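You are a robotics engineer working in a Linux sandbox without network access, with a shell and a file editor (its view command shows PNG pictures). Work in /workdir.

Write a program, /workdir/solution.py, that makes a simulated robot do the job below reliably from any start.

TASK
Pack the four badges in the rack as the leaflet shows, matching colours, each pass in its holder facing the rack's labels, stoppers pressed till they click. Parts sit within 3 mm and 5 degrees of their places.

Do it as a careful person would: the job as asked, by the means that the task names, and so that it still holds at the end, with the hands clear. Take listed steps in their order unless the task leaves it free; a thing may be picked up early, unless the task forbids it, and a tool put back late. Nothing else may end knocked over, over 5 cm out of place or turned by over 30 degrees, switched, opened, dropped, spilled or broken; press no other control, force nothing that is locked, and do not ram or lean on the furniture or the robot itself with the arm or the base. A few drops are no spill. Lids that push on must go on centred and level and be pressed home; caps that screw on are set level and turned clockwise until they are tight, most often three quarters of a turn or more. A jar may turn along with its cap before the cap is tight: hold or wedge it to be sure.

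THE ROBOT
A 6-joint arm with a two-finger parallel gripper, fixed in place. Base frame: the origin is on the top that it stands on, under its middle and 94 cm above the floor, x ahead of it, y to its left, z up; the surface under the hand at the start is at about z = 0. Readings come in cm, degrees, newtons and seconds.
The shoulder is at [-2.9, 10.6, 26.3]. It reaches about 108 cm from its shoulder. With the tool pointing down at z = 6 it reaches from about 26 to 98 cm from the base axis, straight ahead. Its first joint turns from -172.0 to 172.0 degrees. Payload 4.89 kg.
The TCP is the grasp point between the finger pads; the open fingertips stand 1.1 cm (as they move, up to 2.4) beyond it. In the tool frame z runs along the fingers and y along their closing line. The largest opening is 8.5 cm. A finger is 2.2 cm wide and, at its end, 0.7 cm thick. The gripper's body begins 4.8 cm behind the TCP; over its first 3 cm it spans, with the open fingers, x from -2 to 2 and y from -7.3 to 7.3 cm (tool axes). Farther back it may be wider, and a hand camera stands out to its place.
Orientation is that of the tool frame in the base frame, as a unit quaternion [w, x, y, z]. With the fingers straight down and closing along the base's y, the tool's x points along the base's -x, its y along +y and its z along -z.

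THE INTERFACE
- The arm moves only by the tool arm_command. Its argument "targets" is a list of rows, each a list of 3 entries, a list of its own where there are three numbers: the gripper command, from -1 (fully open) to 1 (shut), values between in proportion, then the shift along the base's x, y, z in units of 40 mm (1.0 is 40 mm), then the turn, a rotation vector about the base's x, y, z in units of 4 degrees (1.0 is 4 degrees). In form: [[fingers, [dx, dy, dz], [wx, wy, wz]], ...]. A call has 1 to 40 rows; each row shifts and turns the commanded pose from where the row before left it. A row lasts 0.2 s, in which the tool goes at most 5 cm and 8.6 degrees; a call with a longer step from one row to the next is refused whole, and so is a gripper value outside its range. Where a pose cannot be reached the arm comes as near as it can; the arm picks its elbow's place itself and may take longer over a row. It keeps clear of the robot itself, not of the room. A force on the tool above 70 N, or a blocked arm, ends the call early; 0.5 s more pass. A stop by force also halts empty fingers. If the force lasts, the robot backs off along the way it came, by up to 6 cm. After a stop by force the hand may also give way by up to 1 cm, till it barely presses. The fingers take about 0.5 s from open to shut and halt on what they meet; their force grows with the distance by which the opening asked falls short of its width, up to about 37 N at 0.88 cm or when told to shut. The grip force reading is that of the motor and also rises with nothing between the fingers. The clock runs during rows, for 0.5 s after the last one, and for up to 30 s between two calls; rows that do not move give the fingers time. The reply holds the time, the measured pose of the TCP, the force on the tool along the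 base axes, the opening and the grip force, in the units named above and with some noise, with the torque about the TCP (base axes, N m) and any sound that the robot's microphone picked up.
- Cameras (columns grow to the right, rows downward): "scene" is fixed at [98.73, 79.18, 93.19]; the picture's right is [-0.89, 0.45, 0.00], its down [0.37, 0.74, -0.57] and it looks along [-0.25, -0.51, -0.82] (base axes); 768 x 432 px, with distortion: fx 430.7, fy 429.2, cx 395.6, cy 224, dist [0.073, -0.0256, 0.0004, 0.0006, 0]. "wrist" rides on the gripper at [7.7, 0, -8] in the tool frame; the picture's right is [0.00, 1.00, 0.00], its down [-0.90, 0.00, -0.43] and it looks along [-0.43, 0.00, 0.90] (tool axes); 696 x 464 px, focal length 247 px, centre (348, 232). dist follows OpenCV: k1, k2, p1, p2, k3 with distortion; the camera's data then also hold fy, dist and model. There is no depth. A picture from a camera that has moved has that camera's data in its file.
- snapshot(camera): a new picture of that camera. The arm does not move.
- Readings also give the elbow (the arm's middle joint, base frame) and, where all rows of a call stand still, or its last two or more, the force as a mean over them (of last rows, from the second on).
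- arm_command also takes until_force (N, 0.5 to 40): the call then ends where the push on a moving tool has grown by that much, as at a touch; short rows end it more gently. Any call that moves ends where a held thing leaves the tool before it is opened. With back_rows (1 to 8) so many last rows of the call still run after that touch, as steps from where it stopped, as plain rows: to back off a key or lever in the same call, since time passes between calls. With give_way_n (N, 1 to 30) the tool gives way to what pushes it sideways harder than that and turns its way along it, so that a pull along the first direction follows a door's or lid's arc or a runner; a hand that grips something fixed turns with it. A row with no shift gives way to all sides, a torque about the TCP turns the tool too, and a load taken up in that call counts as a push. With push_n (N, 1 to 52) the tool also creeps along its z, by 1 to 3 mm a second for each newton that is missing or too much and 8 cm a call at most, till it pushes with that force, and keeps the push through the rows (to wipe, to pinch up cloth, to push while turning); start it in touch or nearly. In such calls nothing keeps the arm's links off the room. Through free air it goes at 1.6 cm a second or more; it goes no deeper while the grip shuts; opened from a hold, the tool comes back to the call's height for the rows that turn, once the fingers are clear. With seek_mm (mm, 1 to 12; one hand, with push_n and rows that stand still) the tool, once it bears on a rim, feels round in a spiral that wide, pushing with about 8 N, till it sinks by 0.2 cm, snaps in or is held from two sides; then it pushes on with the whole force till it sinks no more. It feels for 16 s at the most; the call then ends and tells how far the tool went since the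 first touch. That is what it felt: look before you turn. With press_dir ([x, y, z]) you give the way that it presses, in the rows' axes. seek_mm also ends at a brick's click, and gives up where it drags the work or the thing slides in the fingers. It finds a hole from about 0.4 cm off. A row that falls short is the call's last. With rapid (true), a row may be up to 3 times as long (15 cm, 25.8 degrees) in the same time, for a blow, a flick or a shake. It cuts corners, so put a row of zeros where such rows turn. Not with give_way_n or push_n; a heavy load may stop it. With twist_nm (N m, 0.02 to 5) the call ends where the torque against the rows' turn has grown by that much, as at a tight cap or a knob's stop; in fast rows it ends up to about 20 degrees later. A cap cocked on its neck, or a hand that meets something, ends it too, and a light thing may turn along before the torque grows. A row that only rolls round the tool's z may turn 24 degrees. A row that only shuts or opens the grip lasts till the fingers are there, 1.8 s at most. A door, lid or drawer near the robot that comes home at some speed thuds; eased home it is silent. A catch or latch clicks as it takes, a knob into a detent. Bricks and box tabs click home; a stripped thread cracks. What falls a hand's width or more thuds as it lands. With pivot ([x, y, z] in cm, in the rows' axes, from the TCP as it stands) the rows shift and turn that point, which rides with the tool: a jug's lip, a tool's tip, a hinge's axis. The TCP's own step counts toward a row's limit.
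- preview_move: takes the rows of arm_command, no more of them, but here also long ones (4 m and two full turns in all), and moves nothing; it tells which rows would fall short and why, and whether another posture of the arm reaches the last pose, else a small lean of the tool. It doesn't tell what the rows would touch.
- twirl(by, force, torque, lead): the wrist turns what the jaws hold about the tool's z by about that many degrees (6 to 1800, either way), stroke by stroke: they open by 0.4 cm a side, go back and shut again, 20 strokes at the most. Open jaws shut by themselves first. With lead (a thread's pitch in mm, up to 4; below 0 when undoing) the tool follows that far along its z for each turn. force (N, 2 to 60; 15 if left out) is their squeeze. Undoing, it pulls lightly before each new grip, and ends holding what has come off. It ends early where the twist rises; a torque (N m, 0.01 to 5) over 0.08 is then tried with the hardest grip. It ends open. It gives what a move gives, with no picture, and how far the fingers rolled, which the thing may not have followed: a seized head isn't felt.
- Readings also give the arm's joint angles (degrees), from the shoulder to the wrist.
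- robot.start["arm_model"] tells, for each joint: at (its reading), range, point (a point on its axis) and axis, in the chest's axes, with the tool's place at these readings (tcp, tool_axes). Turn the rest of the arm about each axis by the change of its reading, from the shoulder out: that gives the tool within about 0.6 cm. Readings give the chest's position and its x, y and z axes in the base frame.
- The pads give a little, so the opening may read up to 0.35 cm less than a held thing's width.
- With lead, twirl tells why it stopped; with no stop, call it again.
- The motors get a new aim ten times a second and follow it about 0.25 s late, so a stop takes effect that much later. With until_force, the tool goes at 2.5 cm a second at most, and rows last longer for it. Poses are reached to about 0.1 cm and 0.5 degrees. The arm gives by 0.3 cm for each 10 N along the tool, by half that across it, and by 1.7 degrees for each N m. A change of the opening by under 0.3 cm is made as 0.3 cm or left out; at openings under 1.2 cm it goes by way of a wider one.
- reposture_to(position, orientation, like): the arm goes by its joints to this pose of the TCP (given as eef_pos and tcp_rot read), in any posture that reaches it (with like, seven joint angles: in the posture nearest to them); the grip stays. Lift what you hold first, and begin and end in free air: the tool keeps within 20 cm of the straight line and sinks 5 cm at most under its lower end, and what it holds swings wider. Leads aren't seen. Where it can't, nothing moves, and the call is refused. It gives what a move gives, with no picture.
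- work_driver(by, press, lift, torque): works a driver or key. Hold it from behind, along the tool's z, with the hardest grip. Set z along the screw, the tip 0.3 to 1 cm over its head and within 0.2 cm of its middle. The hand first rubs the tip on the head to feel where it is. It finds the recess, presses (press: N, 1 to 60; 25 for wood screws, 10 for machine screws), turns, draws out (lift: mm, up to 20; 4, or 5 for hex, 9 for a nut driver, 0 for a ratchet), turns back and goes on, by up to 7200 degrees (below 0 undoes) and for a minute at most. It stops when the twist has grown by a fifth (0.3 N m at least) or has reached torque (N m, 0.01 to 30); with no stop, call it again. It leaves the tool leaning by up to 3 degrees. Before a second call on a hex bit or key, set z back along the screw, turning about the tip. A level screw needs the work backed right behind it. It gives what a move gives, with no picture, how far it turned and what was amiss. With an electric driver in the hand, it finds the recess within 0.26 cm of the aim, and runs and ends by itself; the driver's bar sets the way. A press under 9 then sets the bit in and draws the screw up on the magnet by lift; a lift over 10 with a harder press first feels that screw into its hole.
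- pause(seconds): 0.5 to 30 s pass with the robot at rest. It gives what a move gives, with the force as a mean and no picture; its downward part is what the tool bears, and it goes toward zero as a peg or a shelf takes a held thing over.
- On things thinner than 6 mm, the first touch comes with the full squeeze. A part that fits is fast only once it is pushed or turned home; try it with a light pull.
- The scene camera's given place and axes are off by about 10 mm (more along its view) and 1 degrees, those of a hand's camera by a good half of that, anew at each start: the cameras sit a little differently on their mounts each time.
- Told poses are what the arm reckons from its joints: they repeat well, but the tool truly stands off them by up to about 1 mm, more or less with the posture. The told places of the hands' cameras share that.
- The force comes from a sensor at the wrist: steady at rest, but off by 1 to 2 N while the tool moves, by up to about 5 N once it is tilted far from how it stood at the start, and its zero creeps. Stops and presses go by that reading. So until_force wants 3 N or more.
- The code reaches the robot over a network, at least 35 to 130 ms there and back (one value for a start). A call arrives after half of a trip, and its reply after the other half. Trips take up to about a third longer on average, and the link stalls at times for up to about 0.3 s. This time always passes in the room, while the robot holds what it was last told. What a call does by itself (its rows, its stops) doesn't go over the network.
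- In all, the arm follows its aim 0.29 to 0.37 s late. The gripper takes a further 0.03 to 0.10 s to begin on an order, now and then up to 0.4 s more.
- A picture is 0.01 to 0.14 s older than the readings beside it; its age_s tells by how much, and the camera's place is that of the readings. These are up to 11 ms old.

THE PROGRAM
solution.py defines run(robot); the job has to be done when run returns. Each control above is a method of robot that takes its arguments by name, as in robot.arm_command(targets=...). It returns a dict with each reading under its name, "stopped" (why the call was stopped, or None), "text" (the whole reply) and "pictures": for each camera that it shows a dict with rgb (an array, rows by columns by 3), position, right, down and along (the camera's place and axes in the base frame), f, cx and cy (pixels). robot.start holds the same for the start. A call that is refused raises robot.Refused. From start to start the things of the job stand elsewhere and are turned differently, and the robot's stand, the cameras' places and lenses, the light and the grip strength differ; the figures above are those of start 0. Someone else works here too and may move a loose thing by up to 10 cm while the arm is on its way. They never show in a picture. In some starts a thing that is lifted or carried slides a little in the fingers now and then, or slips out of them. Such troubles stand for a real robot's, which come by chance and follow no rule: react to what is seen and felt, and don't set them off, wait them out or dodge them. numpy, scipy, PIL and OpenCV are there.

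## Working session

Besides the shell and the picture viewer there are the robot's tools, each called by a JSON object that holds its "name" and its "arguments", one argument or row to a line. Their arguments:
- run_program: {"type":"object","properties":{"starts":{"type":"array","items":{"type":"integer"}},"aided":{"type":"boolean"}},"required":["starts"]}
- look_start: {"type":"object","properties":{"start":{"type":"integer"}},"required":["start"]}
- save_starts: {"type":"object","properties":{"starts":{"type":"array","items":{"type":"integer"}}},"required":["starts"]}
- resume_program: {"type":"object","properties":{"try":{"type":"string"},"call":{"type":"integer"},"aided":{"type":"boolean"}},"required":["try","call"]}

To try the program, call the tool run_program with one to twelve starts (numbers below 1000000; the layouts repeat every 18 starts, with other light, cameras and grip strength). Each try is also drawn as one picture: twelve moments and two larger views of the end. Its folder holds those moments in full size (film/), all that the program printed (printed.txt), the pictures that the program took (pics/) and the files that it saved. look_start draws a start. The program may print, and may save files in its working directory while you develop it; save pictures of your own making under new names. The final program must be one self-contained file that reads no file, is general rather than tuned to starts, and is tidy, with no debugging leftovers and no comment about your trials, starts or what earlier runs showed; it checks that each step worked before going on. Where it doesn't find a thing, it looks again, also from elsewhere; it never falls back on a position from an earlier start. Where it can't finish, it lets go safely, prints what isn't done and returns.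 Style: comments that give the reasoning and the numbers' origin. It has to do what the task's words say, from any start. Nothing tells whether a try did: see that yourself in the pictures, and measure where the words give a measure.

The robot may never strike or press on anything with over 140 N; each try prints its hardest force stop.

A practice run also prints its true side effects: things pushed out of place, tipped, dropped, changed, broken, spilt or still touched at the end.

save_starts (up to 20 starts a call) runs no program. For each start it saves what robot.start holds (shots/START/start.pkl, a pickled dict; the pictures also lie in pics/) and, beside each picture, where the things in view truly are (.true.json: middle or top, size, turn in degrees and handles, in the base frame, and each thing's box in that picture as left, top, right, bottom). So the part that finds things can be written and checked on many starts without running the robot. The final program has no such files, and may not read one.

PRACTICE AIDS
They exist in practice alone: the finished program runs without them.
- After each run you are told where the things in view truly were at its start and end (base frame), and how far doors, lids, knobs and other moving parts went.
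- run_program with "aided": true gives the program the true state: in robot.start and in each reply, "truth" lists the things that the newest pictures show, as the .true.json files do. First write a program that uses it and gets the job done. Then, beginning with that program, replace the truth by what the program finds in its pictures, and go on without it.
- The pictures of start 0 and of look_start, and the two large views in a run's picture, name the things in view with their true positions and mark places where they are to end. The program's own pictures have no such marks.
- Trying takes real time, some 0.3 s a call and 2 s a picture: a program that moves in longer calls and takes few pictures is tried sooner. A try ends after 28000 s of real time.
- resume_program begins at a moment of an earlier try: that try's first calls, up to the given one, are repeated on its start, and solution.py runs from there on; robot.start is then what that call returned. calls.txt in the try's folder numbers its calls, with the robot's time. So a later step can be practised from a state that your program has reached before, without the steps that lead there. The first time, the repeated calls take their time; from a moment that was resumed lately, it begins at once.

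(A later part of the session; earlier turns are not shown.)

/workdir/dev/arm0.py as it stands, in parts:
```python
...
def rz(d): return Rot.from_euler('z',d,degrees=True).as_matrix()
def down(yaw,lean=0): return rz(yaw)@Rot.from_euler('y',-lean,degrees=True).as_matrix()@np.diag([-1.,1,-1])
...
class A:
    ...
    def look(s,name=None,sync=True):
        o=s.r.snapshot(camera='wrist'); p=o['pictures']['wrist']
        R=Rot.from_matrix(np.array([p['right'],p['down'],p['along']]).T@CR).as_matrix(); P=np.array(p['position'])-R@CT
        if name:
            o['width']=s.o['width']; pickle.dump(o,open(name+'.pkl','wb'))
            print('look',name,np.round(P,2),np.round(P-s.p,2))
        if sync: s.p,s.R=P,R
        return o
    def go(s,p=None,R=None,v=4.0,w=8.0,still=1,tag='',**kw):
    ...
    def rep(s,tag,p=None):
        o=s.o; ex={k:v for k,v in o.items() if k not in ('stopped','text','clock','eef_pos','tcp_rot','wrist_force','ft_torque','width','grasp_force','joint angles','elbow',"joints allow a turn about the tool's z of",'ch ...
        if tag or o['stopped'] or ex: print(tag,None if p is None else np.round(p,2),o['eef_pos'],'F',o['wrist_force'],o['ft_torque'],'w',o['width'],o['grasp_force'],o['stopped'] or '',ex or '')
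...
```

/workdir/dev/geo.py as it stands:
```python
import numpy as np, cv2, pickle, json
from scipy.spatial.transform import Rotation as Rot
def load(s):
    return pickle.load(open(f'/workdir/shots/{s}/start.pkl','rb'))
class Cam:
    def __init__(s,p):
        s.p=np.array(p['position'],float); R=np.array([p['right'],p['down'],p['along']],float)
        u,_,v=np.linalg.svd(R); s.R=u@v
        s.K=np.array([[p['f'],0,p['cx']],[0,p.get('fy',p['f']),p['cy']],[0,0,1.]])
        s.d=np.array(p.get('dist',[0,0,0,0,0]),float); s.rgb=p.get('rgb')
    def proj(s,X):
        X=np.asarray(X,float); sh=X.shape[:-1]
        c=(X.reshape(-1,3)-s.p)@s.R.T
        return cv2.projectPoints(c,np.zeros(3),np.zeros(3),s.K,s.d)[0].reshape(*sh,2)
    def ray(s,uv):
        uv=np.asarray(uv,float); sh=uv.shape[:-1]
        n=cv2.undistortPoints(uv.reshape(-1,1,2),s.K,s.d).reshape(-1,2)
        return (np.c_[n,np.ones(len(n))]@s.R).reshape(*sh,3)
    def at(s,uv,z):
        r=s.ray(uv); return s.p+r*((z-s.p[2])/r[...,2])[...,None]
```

View /workdir/v/a.png

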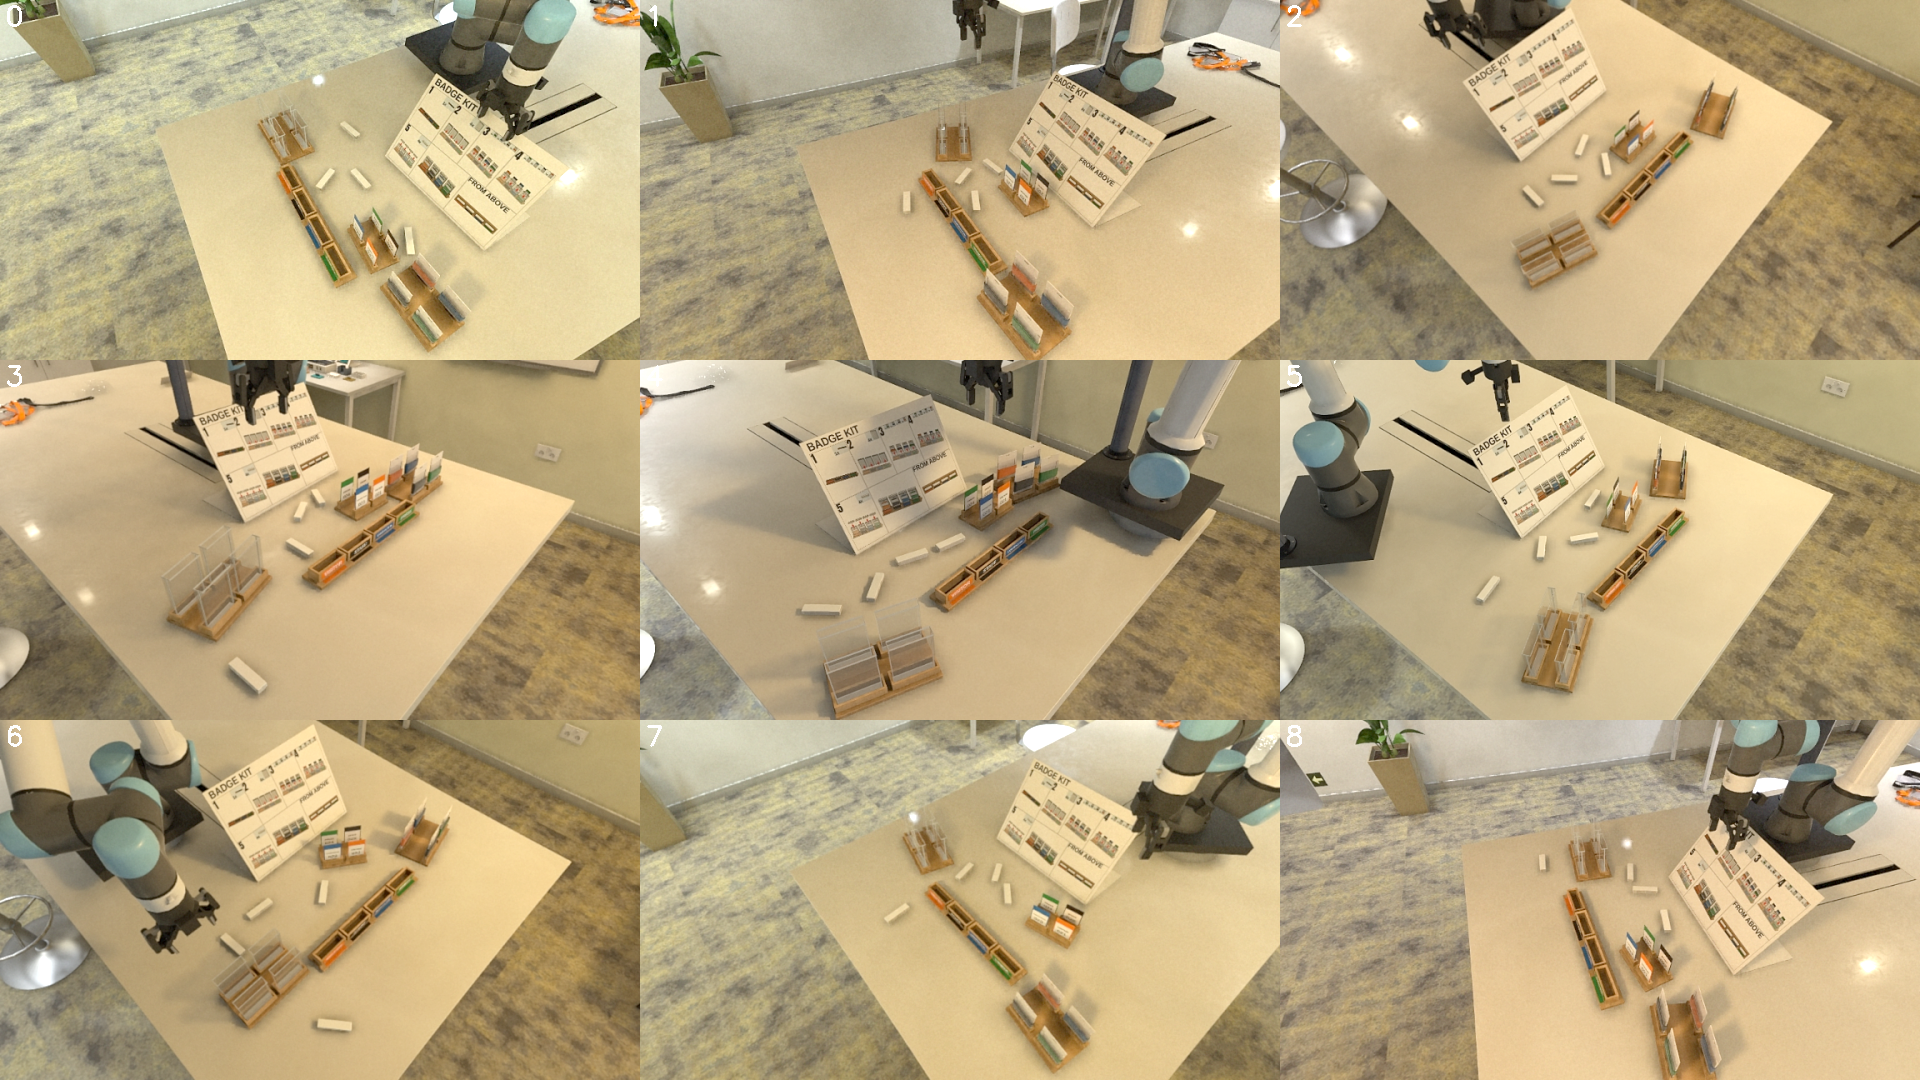

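View /workdir/v/b.png

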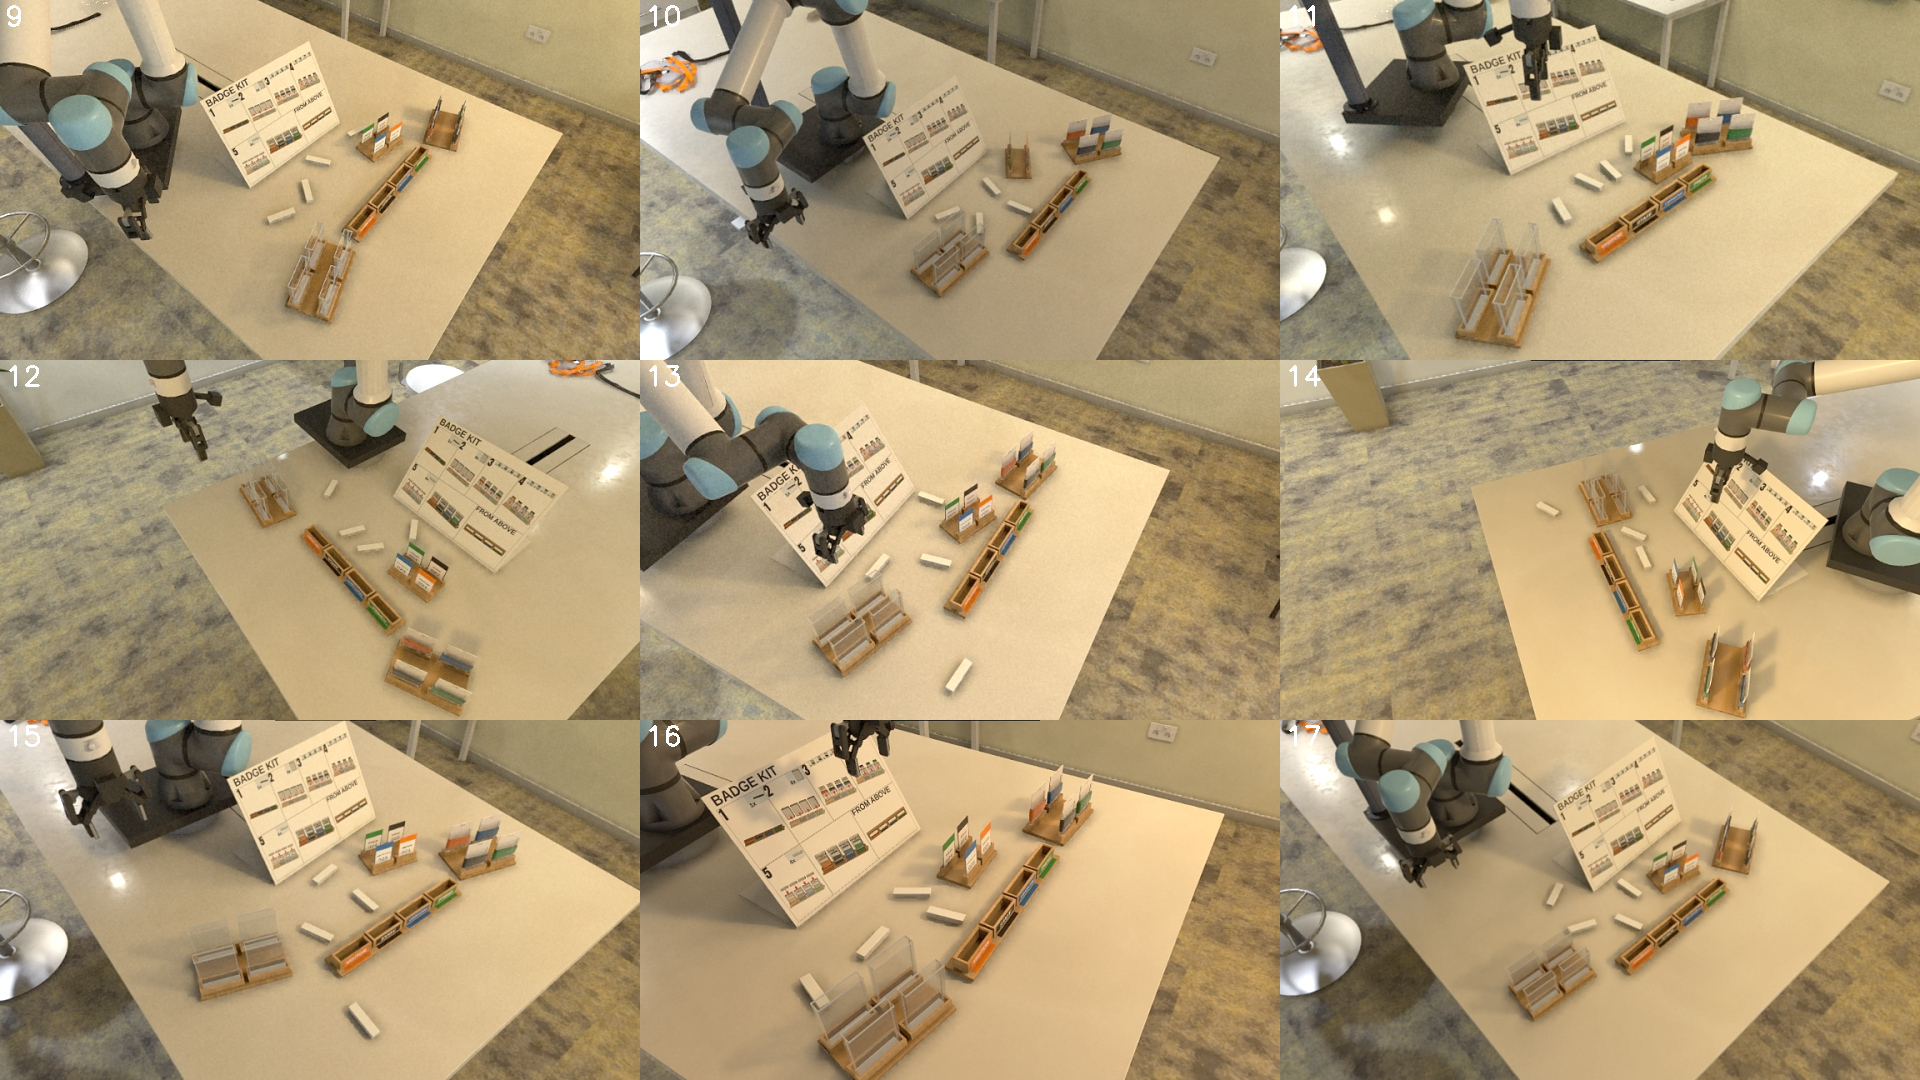

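```bash
cd /workdir; cat dev/arm0.py > solution.py; cat >> solution.py <<'E'
def tr(o,name):
    return [(t['centre'],t['yaw'],t['tilt']) for t in o.get('truth',[]) if name in t['name']]
def run(robot):
    a=A.__new__(A); a.r=robot; a.g=1; a.o={'width':0.08}; a.look()
    K=np.array([44.965+15.594+0.05,-19.877])
    a.R=down(0)
    for dx,dy in [(0,0.1),(0.15,0.1),(0.3,0.1),(0,0.1),(-0.15,0.1),(-0.3,0.1),(0,0.1),(0,0.2),(0,0.3),(0,0.45),(0,0.1),(0,0),(0,-0.1),(0,-0.2)]:
        a.go(np.r_[K+[dx,dy],22.5],down(0),v=1,still=2)
        o=a.look(None,False); p=o['pictures']['wrist']; P=np.array(p['position'])-a.R@CT
        print('== trial',dx,dy,np.round(P[:2]-K,2),tr(o,'orange'),tr(o,'visitor'))
        a.go(np.r_[K+[dx,dy],15.6],down(0),v=0.2,until_force=3,still=0)
        o=a.look('x%d_%d'%(dx*100,dy*100),False); print('   ',a.o['eef_pos'],a.o['wrist_force'],bool(a.o['stopped']),tr(o,'orange'),tr(o,'visitor'))
        a.go(np.r_[K+[dx,dy],22.5],down(0),v=1,still=0)
E
```

```text
(no output)
```

{"name": "resume_program", "arguments": {
  "try": "007_start4",
  "call": 67,
  "aided": true
}}

```text
start 4: the program ran to its end; ended at 231 s after 71 calls; force stops 0; side effects: pack pass orange is still touched; picture: runs/011_start4/film.png
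truly, at the start (base frame, cm): clear badge sleeve middle [92.2, -14.4, 6.8], turned 157.0 degrees; orange lanyard bundle middle [15.7, -40.4, 6.2], turned 166.0 degrees; visitor pass middle [27.7, -32.0, 5.3], turned -180.0 degrees; clear badge sleeve middle [82.4, -10.2, 6.8], turned 157.0 degrees; black lanyard bundle middle [17.8, -32.2, 6.2], turned 166.0 degrees; staff pass middle [27.7, -38.0, 5.3], turned -180.0 degrees; clear badge sleeve middle [89.2, -21.4, 6.8], turned 157.0 degrees; blue lanyard bundle middle [6.4, -38.0, 6.2], turned 166.0 degrees; contractor pass middle [35.3, -32.0, 5.3], turned -180.0 degrees; clear badge sleeve middle [79.4, -17.2, 6.8], turned 157.0 degrees; green lanyard bundle middle [8.5, -29.8, 6.2], turned 166.0 degrees; press pass middle [35.3, -37.8, 5.3], turned -180.0 degrees; sleeve stopper middle [59.7, -36.2, 0.9], turned -20.0 degrees; sleeve stopper middle [85.1, -37.8, 0.9], turned 131.0 degrees; sleeve stopper middle [72.6, -34.6, 0.9], turned 36.0 degrees; sleeve stopper middle [48.8, -32.9, 0.9], turned -12.0 degrees
truly, at the end (base frame, cm): clear badge sleeve middle [92.2, -14.4, 6.8], turned 157.0 degrees; orange lanyard bundle middle [60.5, -20.0, 6.7], turned -180.0 degrees; visitor pass middle [60.5, -20.1, 16.7], turned -180.0 degrees; clear badge sleeve middle [60.6, -19.9, 7.0], turned 180.0 degrees; black lanyard bundle middle [17.8, -32.2, 6.2], turned 166.0 degrees; staff pass middle [27.7, -38.0, 5.3], turned 180.0 degrees; clear badge sleeve middle [89.2, -21.4, 6.8], turned 157.0 degrees; blue lanyard bundle middle [6.4, -38.0, 6.2], turned 166.0 degrees; contractor pass middle [35.3, -32.0, 5.3], turned 180.0 degrees; clear badge sleeve middle [79.4, -17.2, 6.8], turned 157.0 degrees; green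 lanyard bundle middle [8.5, -29.8, 6.2], turned 166.0 degrees; press pass middle [35.3, -37.8, 5.3], turned 180.0 degrees; sleeve stopper middle [59.7, -36.2, 0.9], turned -20.0 degrees; sleeve stopper middle [85.1, -37.8, 0.9], turned 131.0 degrees; sleeve stopper middle [72.6, -34.6, 0.9], turned 36.0 degrees; sleeve stopper middle [48.8, -32.9, 0.9], turned -12.0 degrees
-0.2] False [([60.5, -20.2, 6.7], 180.0, 3)] [([60.6, -19.4, 9.8], 180.0, 0)]
 [ 60.61 -19.78  22.5 ] [60.58, -19.84, 22.41] F [-0.1, 0.5, -0.6] [-0.07, 0.0, 0.0] w 0.08 25.1  {'mean force': [-0.25, 0.32, -0.64]}
== trial 0 0.1 [-0.12  0.07] [([60.5, -20.0, 6.7], 180.0, 0)] [([60.5, -19.8, 16.7], 180.0, 0)]
 [ 60.61 -19.78  15.6 ] [60.6, -19.86, 19.48] F [-0.1, 0.0, 0.6] [0.01, -0.03, 0.01] w 0.08 24.7 stopped in row 17: the force on the tool changed by as much as was asked; the commanded pose now lies on the row's line, as far along as the tool got {'stopped in row 17': "the force on the tool changed by as much as was asked; the commanded pose now lies on the row's line, as far along as the tool got"}
look x0_10 [ 60.51 -19.82  19.42] [-0.09  0.04 -0.06]
    [60.6, -19.86, 19.48] [-0.1, 0.0, 0.6] True [([60.5, -20.0, 6.7], 180.0, 0)] [([60.5, -19.8, 13.8], 180.0, 0)]
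 [ 60.61 -19.88  22.5 ] [60.58, -19.82, 22.48] F [-0.2, 0.1, -0.7] [-0.02, 0.0, 0.0] w 0.08 25.0  {'mean force': [-0.19, -0.1, -0.89]}
== trial 0 0 [-0.11  0.08] [([60.5, -20.0, 6.7], 180.0, 0)] [([60.5, -19.8, 16.8], 180.0, 0)]
 [ 60.61 -19.88  15.6 ] [60.62, -19.83, 19.47] F [-0.4, -0.2, 0.5] [0.05, -0.07, 0.04] w 0.08 24.3 stopped in row 17: the force on the tool changed by as much as was asked; the commanded pose now lies on the row's line, as far along as the tool got {'stopped in row 17': "the force on the tool changed by as much as was asked; the commanded pose now lies on the row's line, as far along as the tool got"}
look x0_0 [ 60.52 -19.82  19.43] [-0.1   0.01 -0.04]
    [60.62, -19.83, 19.47] [-0.4, -0.2, 0.5] True [([60.6, -20.0, 6.7], 180.0, 0)] [([60.6, -19.8, 13.8], 180.0, 0)]
 [ 60.61 -19.98  22.5 ] [60.56, -19.98, 22.48] F [-0.2, -0.2, -1.1] [0.02, 0.0, 0.02] w 0.08 25.3  {'mean force': [-0.27, -0.14, -1.06]}
== trial 0 -0.1 [-0.14 -0.11] [([60.5, -20.0, 6.7], 180.0, 0)] [([60.5, -20.0, 16.8], -180.0, 0)]
look x0_-10 [ 60.5  -19.95  15.45] [-0.1   0.03 -0.15]
    [60.59, -19.98, 15.48] [-0.3, -0.1, -0.3] False [([60.5, -20.0, 6.7], 180.0, 0)] [([60.5, -20.0, 9.8], -180.0, 0)]
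 [ 60.61 -20.08  22.5 ] [60.57, -20.07, 22.44] F [0.3, 0.2, -0.6] [-0.03, 0.06, 0.02] w 0.08 24.9  {'mean force': [0.21, 0.21, -0.68]}
== trial 0 -0.2 [-0.13 -0.23] [([60.5, -20.0, 6.7], -180.0, 0)] [([60.5, -20.1, 16.8], -180.0, 0)]
look x0_-20 [ 60.51 -20.05  15.35] [-0.1   0.03 -0.25]
    [60.59, -20.07, 15.4] [-0.1, 0.2, 0.1] False [([60.6, -20.0, 6.7], -180.0, 0)] [([60.5, -20.1, 9.7], -180.0, 0)]
```

```bash
cd /workdir; grep -E "^(==|    )" runs/011_start4/printed.txt | cut -c1-200
```

```text
== trial 0 0.1 [-0.06  0.05] [([60.7, -19.9, 6.7], 180.0, 0)] [([60.6, -19.9, 16.8], 180.0, 0)]
    [60.58, -19.84, 15.59] [-0.3, 0.0, 0.4] False [([60.6, -19.9, 6.7], 180.0, 0)] [([60.5, -19.8, 9.9], 180.0, 0)]
== trial 0.15 0.1 [0.12 0.1 ] [([60.6, -19.9, 6.7], 180.0, 0)] [([60.7, -19.8, 16.8], 180.0, 0)]
    [60.83, -19.86, 15.5] [-0.2, -0.1, 0.5] False [([60.7, -19.9, 6.7], 180.0, 0)] [([60.8, -19.8, 9.8], 180.0, 0)]
== trial 0.3 0.1 [0.24 0.08] [([60.7, -19.9, 6.7], 180.0, 0)] [([60.9, -19.8, 16.7], 180.0, 0)]
    [60.97, -19.86, 15.38] [-0.8, 0.2, 0.2] False [([60.8, -19.9, 6.7], 180.0, 0)] [([60.9, -19.9, 9.7], 180.0, 0)]
== trial 0 0.1 [-0.03  0.08] [([60.8, -19.9, 6.7], 180.0, 0)] [([60.6, -19.8, 16.7], 180.0, 0)]
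    [60.64, -19.82, 15.33] [-0.2, 0.0, -0.2] False [([60.6, -19.9, 6.7], 180.0, 0)] [([60.6, -19.8, 9.7], 180.0, 0)]
== trial -0.15 0.1 [-0.2   0.08] [([60.6, -19.9, 6.7], 180.0, 0)] [([60.4, -19.8, 16.6], 180.0, 0)]
    [60.5, -19.84, 15.26] [-0.5, 0.2, 0.0] False [([60.5, -19.9, 6.7], 180.0, 0)] [([60.4, -19.8, 9.6], 180.0, 0)]
== trial -0.3 0.1 [-0.35  0.09] [([60.5, -19.9, 6.7], 180.0, 0)] [([60.3, -19.8, 16.5], 180.0, 0)]
    [60.35, -19.84, 15.24] [-0.5, -0.1, 0.3] False [([60.4, -19.9, 6.7], 180.0, 0)] [([60.3, -19.8, 9.5], 180.0, 0)]
== trial 0 0.1 [-0.06  0.04] [([60.4, -19.9, 6.7], 180.0, 0)] [([60.6, -19.8, 16.4], 180.0, 0)]
    [60.62, -19.87, 15.1] [-0.4, 0.2, 0.1] False [([60.5, -19.9, 6.7], 180.0, 0)] [([60.6, -19.8, 9.4], 180.0, 0)]
== trial 0 0.2 [-0.04  0.16] [([60.5, -19.9, 6.7], 180.0, 0)] [([60.6, -19.7, 16.4], 180.0, 0)]
    [60.67, -19.74, 15.1] [-0.1, 0.2, 0.0] False [([60.5, -19.8, 6.7], 180.0, 1)] [([60.6, -19.7, 9.4], 180.0, 0)]
== trial 0 0.3 [-0.03  0.3 ] [([60.5, -19.8, 6.7], 180.0, 0)] [([60.6, -19.6, 16.3], 180.0, 0)]
    [60.68, -19.63, 19.47] [-0.4, 0.0, 0.7] True [([60.5, -19.8, 6.7], 180.0, 0)] [([60.6, -19.6, 13.8], 180.0, 0)]
== trial 0 0.45 [-0.11  0.5 ] [([60.5, -19.9, 6.7], 180.0, 0)] [([60.5, -19.4, 16.8], 180.0, 0)]
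    [60.61, -19.44, 15.51] [-0.3, 0.4, -0.2] False [([60.5, -20.2, 6.7], 180.0, 3)] [([60.6, -19.4, 9.8], 180.0, 0)]
== trial 0 0.1 [-0.12  0.07] [([60.5, -20.0, 6.7], 180.0, 0)] [([60.5, -19.8, 16.7], 180.0, 0)]
    [60.6, -19.86, 19.48] [-0.1, 0.0, 0.6] True [([60.5, -20.0, 6.7], 180.0, 0)] [([60.5, -19.8, 13.8], 180.0, 0)]
== trial 0 0 [-0.11  0.08] [([60.5, -20.0, 6.7], 180.0, 0)] [([60.5, -19.8, 16.8], 180.0, 0)]
    [60.62, -19.83, 19.47] [-0.4, -0.2, 0.5] True [([60.6, -20.0, 6.7], 180.0, 0)] [([60.6, -19.8, 13.8], 180.0, 0)]
== trial 0 -0.1 [-0.14 -0.11] [([60.5, -20.0, 6.7], 180.0, 0)] [([60.5, -20.0, 16.8], -180.0, 0)]
    [60.59, -19.98, 15.48] [-0.3, -0.1, -0.3] False [([60.5, -20.0, 6.7], 180.0, 0)] [([60.5, -20.0, 9.8], -180.0, 0)]
== trial 0 -0.2 [-0.13 -0.23] [([60.5, -20.0, 6.7], -180.0, 0)] [([60.5, -20.1, 16.8], -180.0, 0)]
    [60.59, -20.07, 15.4] [-0.1, 0.2, 0.1] False [([60.6, -20.0, 6.7], -180.0, 0)] [([60.5, -20.1, 9.7], -180.0, 0)]
```

```bash
cd /workdir; python -c "
import sys; sys.path.insert(0,'dev')
from geo import *
import pprint
o=load(4); pprint.pprint(o['arm_model'],width=200); print({k:v for k,v in o.items() if k not in('pictures','arm_model','text')})
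for s in range(18):
    o=load(s); T=json.load(open(f'shots/{s}/pics/000_scene.true.json'))['things']
    P=np.array([t['centre'] for t in T]); az=np.degrees(np.arctan2(P[:,1],P[:,0]-6)); r=np.hypot(P[:,1],P[:,0]-6)
    print(s,len(T),o['eef_pos'],np.round(o['tcp_rot'],2),o['joint angles'],'az',az.min().round(),az.max().round(),'r',r.min().round(),r.max().round(), o['chest position'],o['arm_model']['joints'][0]['point'] if 'joints' in o['arm_model'] else '')
"
```

```text
{'at': [-72.96, -6.01, 0.0, 114.07, 108.06, 90.03, -72.94],
 'axis': [[0.0, 0.0, 1.0], [0.9561, 0.293, 0.0], [0.0, 0.0, 0.0], [0.9561, 0.293, 0.0], [-0.9561, -0.293, 0.0], [-0.293, 0.9561, 0.0], [-0.0004, -0.0001, -1.0]],
 'point': [[6.0, 0.0, 0.0], [19.19, 4.04, 0.0], [19.19, 4.04, 0.0], [5.37, 4.46, 42.27], [16.28, -31.18, 30.12], [28.43, -27.46, 30.12], [31.35, -37.02, 20.12]],
 'range': [[-170.0, 170.0], [-95.0, 112.0], [0.0, 0.0], [2.0, 164.0], [-66.0, 273.0], [-170.0, 170.0], [-175.0, 175.0]],
 'slides': [False, False, False, False, False, False, False],
 'tcp': [31.35, -37.02, 5.91],
 'tool_axes': [[-1.0, 0.0004, 0.0004], [0.0004, 1.0, -0.0001], [-0.0004, -0.0001, -1.0]]}
{'stopped': None, 'clock': 0.0, 'eef_pos': [31.37, -37.03, 32.21], 'tcp_rot': [0.0, 0.0, 1.0, 0.0], 'wrist_force': [0.0, 0.0, 0.0], 'ft_torque': [0.0, 0.0, 0.0], 'width': 8.51, 'grasp_force': 0.0, 'joint angles': [-73.0, -6.0, 0.0, 114.1, 108.1, 90.0, -72.9], 'elbow': [5.4, 4.48, 68.62], 'chest position': [-0.02, -0.02, 26.31], 'chest axes': [[1.0, 0.0, 0.0], [0.0, 1.0, 0.0], [0.0, 0.0, 1.0]]}
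0 16 [32.71, 39.92, 26.61] [0. 0. 1. 0.] [40.0, 1.7, 0.0, 115.6, 117.3, 90.0, 40.0] az -9.0 51.0 r 47.0 95.0 [-0.01, 0.01, 26.31] 
1 16 [58.44, -19.88, 33.36] [-0.  0.  1.  0.] [-34.6, 9.2, 0.0, 96.6, 105.8, 90.0, -34.5] az -18.0 37.0 r 57.0 102.0 [-0.02, 0.03, 26.29] 
2 16 [44.36, -12.43, 29.79] [0. 0. 1. 0.] [-37.4, -11.7, 0.0, 122.5, 110.8, 90.0, -37.4] az 2.0 60.0 r 58.0 98.0 [0.0, -0.0, 26.29] 
3 16 [54.46, -32.65, 32.94] [ 0. -0.  1.  0.] [-47.2, 12.5, 0.0, 93.3, 105.7, 90.0, -47.3] az -49.0 17.0 r 46.0 102.0 [-0.01, 0.02, 26.31] 
4 16 [31.37, -37.03, 32.21] [0. 0. 1. 0.] [-73.0, -6.0, 0.0, 114.1, 108.1, 90.0, -72.9] az -89.0 -8.0 r 30.0 88.0 [-0.02, -0.02, 26.31] 
5 16 [54.08, 7.96, 32.09] [0. 0. 1. 0.] [-6.6, -0.4, 0.0, 109.0, 108.6, 90.0, -6.6] az -47.0 8.0 r 50.0 104.0 [-0.0, 0.01, 26.31] 
6 16 [59.54, -15.27, 25.03] [0. 0. 1. 0.] [-29.9, 12.9, 0.0, 105.3, 118.1, 90.0, -29.9] az -13.0 48.0 r 45.0 93.0 [-0.0, 0.0, 26.31] 
7 16 [35.1, 38.15, 32.79] [ 0. -0.  1.  0.] [36.5, -1.8, 0.0, 109.3, 107.5, 90.0, 36.3] az 4.0 61.0 r 57.0 102.0 [0.01, -0.01, 26.3] 
8 16 [45.26, 14.73, 26.42] [0. 0. 1. 0.] [1.9, -7.0, 0.0, 124.1, 117.1, 90.0, 1.9] az -18.0 43.0 r 55.0 92.0 [-0.0, 0.0, 26.31] 
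9 16 [20.98, -44.58, 26.87] [0. 0. 1. 0.] [-88.0, 0.2, 0.0, 116.8, 116.9, 90.0, -88.0] az -50.0 4.0 r 51.0 107.0 [-0.01, -0.01, 26.31] 
10 16 [41.64, -46.6, 27.35] [0. 0. 1. 0.] [-65.8, 15.3, 0.0, 98.4, 113.7, 90.0, -65.8] az -19.0 42.0 r 48.0 95.0 [-0.01, -0.01, 26.32] 
11 16 [48.23, -40.58, 31.36] [0. 0. 1. 0.] [-57.1, 13.2, 0.0, 94.8, 108.0, 90.0, -57.1] az -67.0 -6.0 r 63.0 95.0 [-0.0, -0.02, 26.29] 
12 16 [62.32, 8.99, 34.8] [0. 0. 1. 0.] [-4.5, 9.9, 0.0, 93.6, 103.5, 90.0, -4.5] az -2.0 82.0 r 20.0 94.0 [0.0, 0.01, 26.31] 
13 16 [63.12, -0.07, 24.46] [0. 0. 1. 0.] [-13.6, 15.1, 0.0, 103.3, 118.4, 90.0, -13.6] az -11.0 45.0 r 55.0 104.0 [-0.01, 0.0, 26.3] 
14 16 [47.9, 18.24, 30.09] [0. 0. 1. 0.] [6.4, -3.7, 0.0, 115.3, 111.6, 90.0, 6.4] az 0.0 70.0 r 51.0 98.0 [-0.02, -0.0, 26.31] 
15 16 [41.0, -26.83, 34.53] [0. 0. 1. 0.] [-55.2, -8.1, 0.0, 112.3, 104.2, 90.0, -55.1] az -23.0 44.0 r 47.0 92.0 [-0.0, -0.0, 26.3] 
16 16 [55.4, 16.43, 29.3] [0. 0. 1. 0.] [3.5, 5.5, 0.0, 107.1, 112.7, 90.0, 3.5] az -17.0 40.0 r 60.0 100.0 [-0.01, 0.0, 26.28] 
17 16 [38.52, -20.89, 25.11] [0. 0. 1. 0.] [-53.0, -11.1, 0.0, 129.6, 118.5, 90.0, -53.0] az -17.0 46.0 r 43.0 96.0 [-0.01, -0.01, 26.29] 
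```

```bash
cd /workdir; cat > dev/kin.py <<'E'
import numpy as np
from scipy.spatial.transform import Rotation as Rot
AXIS=np.array([6.0,0,26.3]); UPPER,FORE,SIDE,OUT,HAND=42.5,39.2,13.4,10.0,24.2
Z=np.array([0,0,1.])
def fk(q):
    q=np.radians(q); u=np.array([np.cos(q[0]),np.sin(q[0]),0]); n=np.cross(Z,u)
    el=AXIS+UPPER*(u*np.sin(q[1])+Z*np.cos(q[1])); w1=el+FORE*(u*np.sin(q[1]+q[2])+Z*np.cos(q[1]+q[2]))
    f=q[1]+q[2]-q[3]; d=u*np.cos(f)-Z*np.sin(f); e=np.cross(n,d)
    z=SG*n*np.cos(q[4])+e*np.sin(q[4]); y0=np.cross(z,-d)
    x=-d*np.cos(q[5])+y0*np.sin(q[5])
    return w1+SIDE*n+OUT*d+HAND*z, np.c_[x,np.cross(z,x),z]
SG=1
E
python -c "
import sys; sys.path.insert(0,'dev')
import kin
from geo import *
np.set_printoptions(precision=2,suppress=True)
def ref(m,q):
    p=np.array(m['tcp']); R=np.array(m['tool_axes']).T
    q7=np.r_[q[:2],0,q[2:]]
    for i in range(6,-1,-1):
        r=Rot.from_rotvec(np.array(m['axis'][i])*np.radians(q7[i]-m['at'][i])).as_matrix(); c=np.array(m['point'][i])
        p=c+r@(p-c); R=r@R
    return p+[0,0,26.3],R
m=load(4)['arm_model']
for q in ([-72.96,-6.01,114.07,108.06,90.03,-72.94],[10,20,90,130,70,30],[-30,50,40,150,115,-100]):
    print(*ref(m,np.array(q)),sep='\n'); print(*kin.fk(q),sep='\n')
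"
```

```text
[ 31.35 -37.02  32.21]
[[-1.  0. -0.]
 [ 0.  1. -0.]
 [ 0. -0. -1.]]
[ 31.35 -37.02  32.21]
[[-1.  0. -0.]
 [ 0.  1. -0.]
 [ 0. -0. -1.]]
[69.76 33.25 34.88]
[[-0.94  0.22  0.26]
 [ 0.31  0.87  0.39]
 [-0.14  0.45 -0.88]]
[69.74 33.25 34.88]
[[-0.94  0.22  0.26]
 [ 0.31  0.87  0.39]
 [-0.14  0.45 -0.88]]
[ 90.52 -45.14  51.31]
[[-0.68 -0.56  0.47]
 [-0.64  0.14 -0.76]
 [ 0.36 -0.82 -0.45]]
[ 90.51 -45.13  51.31]
[[-0.68 -0.56  0.47]
 [-0.64  0.14 -0.76]
 [ 0.36 -0.82 -0.45]]
```

```bash
cd /workdir; cat > dev/kin.py <<'E'
import numpy as np
from scipy.spatial.transform import Rotation as Rot
AXIS=np.array([6.0,0,26.3]); UPPER,FORE,SIDE,OUT,HAND=42.5,39.2,13.4,10.0,24.2
Z=np.array([0,0,1.])
def fk(q):
    q=np.radians(q); u=np.array([np.cos(q[0]),np.sin(q[0]),0]); n=np.cross(Z,u)
    el=AXIS+UPPER*(u*np.sin(q[1])+Z*np.cos(q[1])); w1=el+FORE*(u*np.sin(q[1]+q[2])+Z*np.cos(q[1]+q[2]))
    f=q[1]+q[2]-q[3]; d=u*np.cos(f)-Z*np.sin(f); e=np.cross(n,d)
    z=n*np.cos(q[4])+e*np.sin(q[4]); y0=np.cross(z,-d)
    x=-d*np.cos(q[5])+y0*np.sin(q[5])
    return w1+SIDE*n+OUT*d+HAND*z, np.c_[x,np.cross(z,x),z]
def ik(p,R):
    x,z=R[:,0],R[:,2]; w=p-HAND*z-AXIS; r=np.hypot(w[0],w[1])
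    if r<SIDE+1: return None
    q0=np.arctan2(w[1],w[0])-np.arcsin(SIDE/r); u=np.array([np.cos(q0),np.sin(q0),0]); n=np.cross(Z,u)
    d=np.cross(z,n); d/=np.linalg.norm(d); w=w-OUT*d; a,b=w@u,w[2]
    c=(a*a+b*b-UPPER**2-FORE**2)/(2*UPPER*FORE)
    if abs(c)>1: return None
    q2=np.arccos(c); q1=np.arctan2(a,b)-np.arctan2(FORE*np.sin(q2),UPPER+FORE*c)
    return np.degrees([q0,q1,q2,q1+q2-np.arctan2(-d[2],d@u),np.arccos(z@n),np.arctan2(x@np.cross(z,-d),-x@d)])
E
python -c "
import sys; sys.path.insert(0,'dev')
from kin import *
for q in ([-72.96,-6.01,114.07,108.06,90.03,-72.94],[10,20,90,130,70,30],[-30,50,40,150,115,-100]): print(ik(*fk(q)))
"
cat dev/arm0.py dev/kin.py > solution.py; cat >> solution.py <<'E'
def jmove(a,p,R,still=2):
    q0=ik(a.p,a.R); q1=ik(np.array(p,float),R); n=2
    while True:
        P=[fk(q0+(q1-q0)*t) for t in np.linspace(0,1,n+1)]
        P[0]=(a.p,a.R); P[-1]=(np.array(p,float),R)
        st=[(b[0]-c[0],Rot.from_matrix(b[1]@c[1].T).as_rotvec(degrees=True)) for c,b in zip(P,P[1:])]
        if max(max(np.linalg.norm(s[0])/4.5,np.linalg.norm(s[1])/8) for s in st)<1: break
        n+=1
    rows=[[a.g,(s[0]/4).tolist(),(s[1]/4).tolist()] for s in st]+[[a.g,[0,0,0],[0,0,0]]]*still
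    while rows:
        a.o=a.r.arm_command(targets=rows[:40]); rows=rows[40:]
    a.p,a.R=P[-1]; a.rep('j',a.p)
def run(robot):
    a=A(robot)
    a.z(55)
    az0=np.degrees(np.arctan2(a.p[1],a.p[0]-6))
    L=[-90,-45,0,45,90]
    if az0>0: L=L[::-1]
    for az in L:
        jmove(a,AXIS*[1,1,0]+rz(az)@[52,0,58],down(az-90))
        a.look('w%d'%((az+90)//45),False)
    pickle.dump(robot.snapshot(camera='scene'),open('scene.pkl','wb'))
E
```

```text
[-72.96  -6.01 114.07 108.06  90.03 -72.94]
[ 10.  20.  90. 130.  70.  30.]
[ -30.   50.   40.  150.  115. -100.]
```

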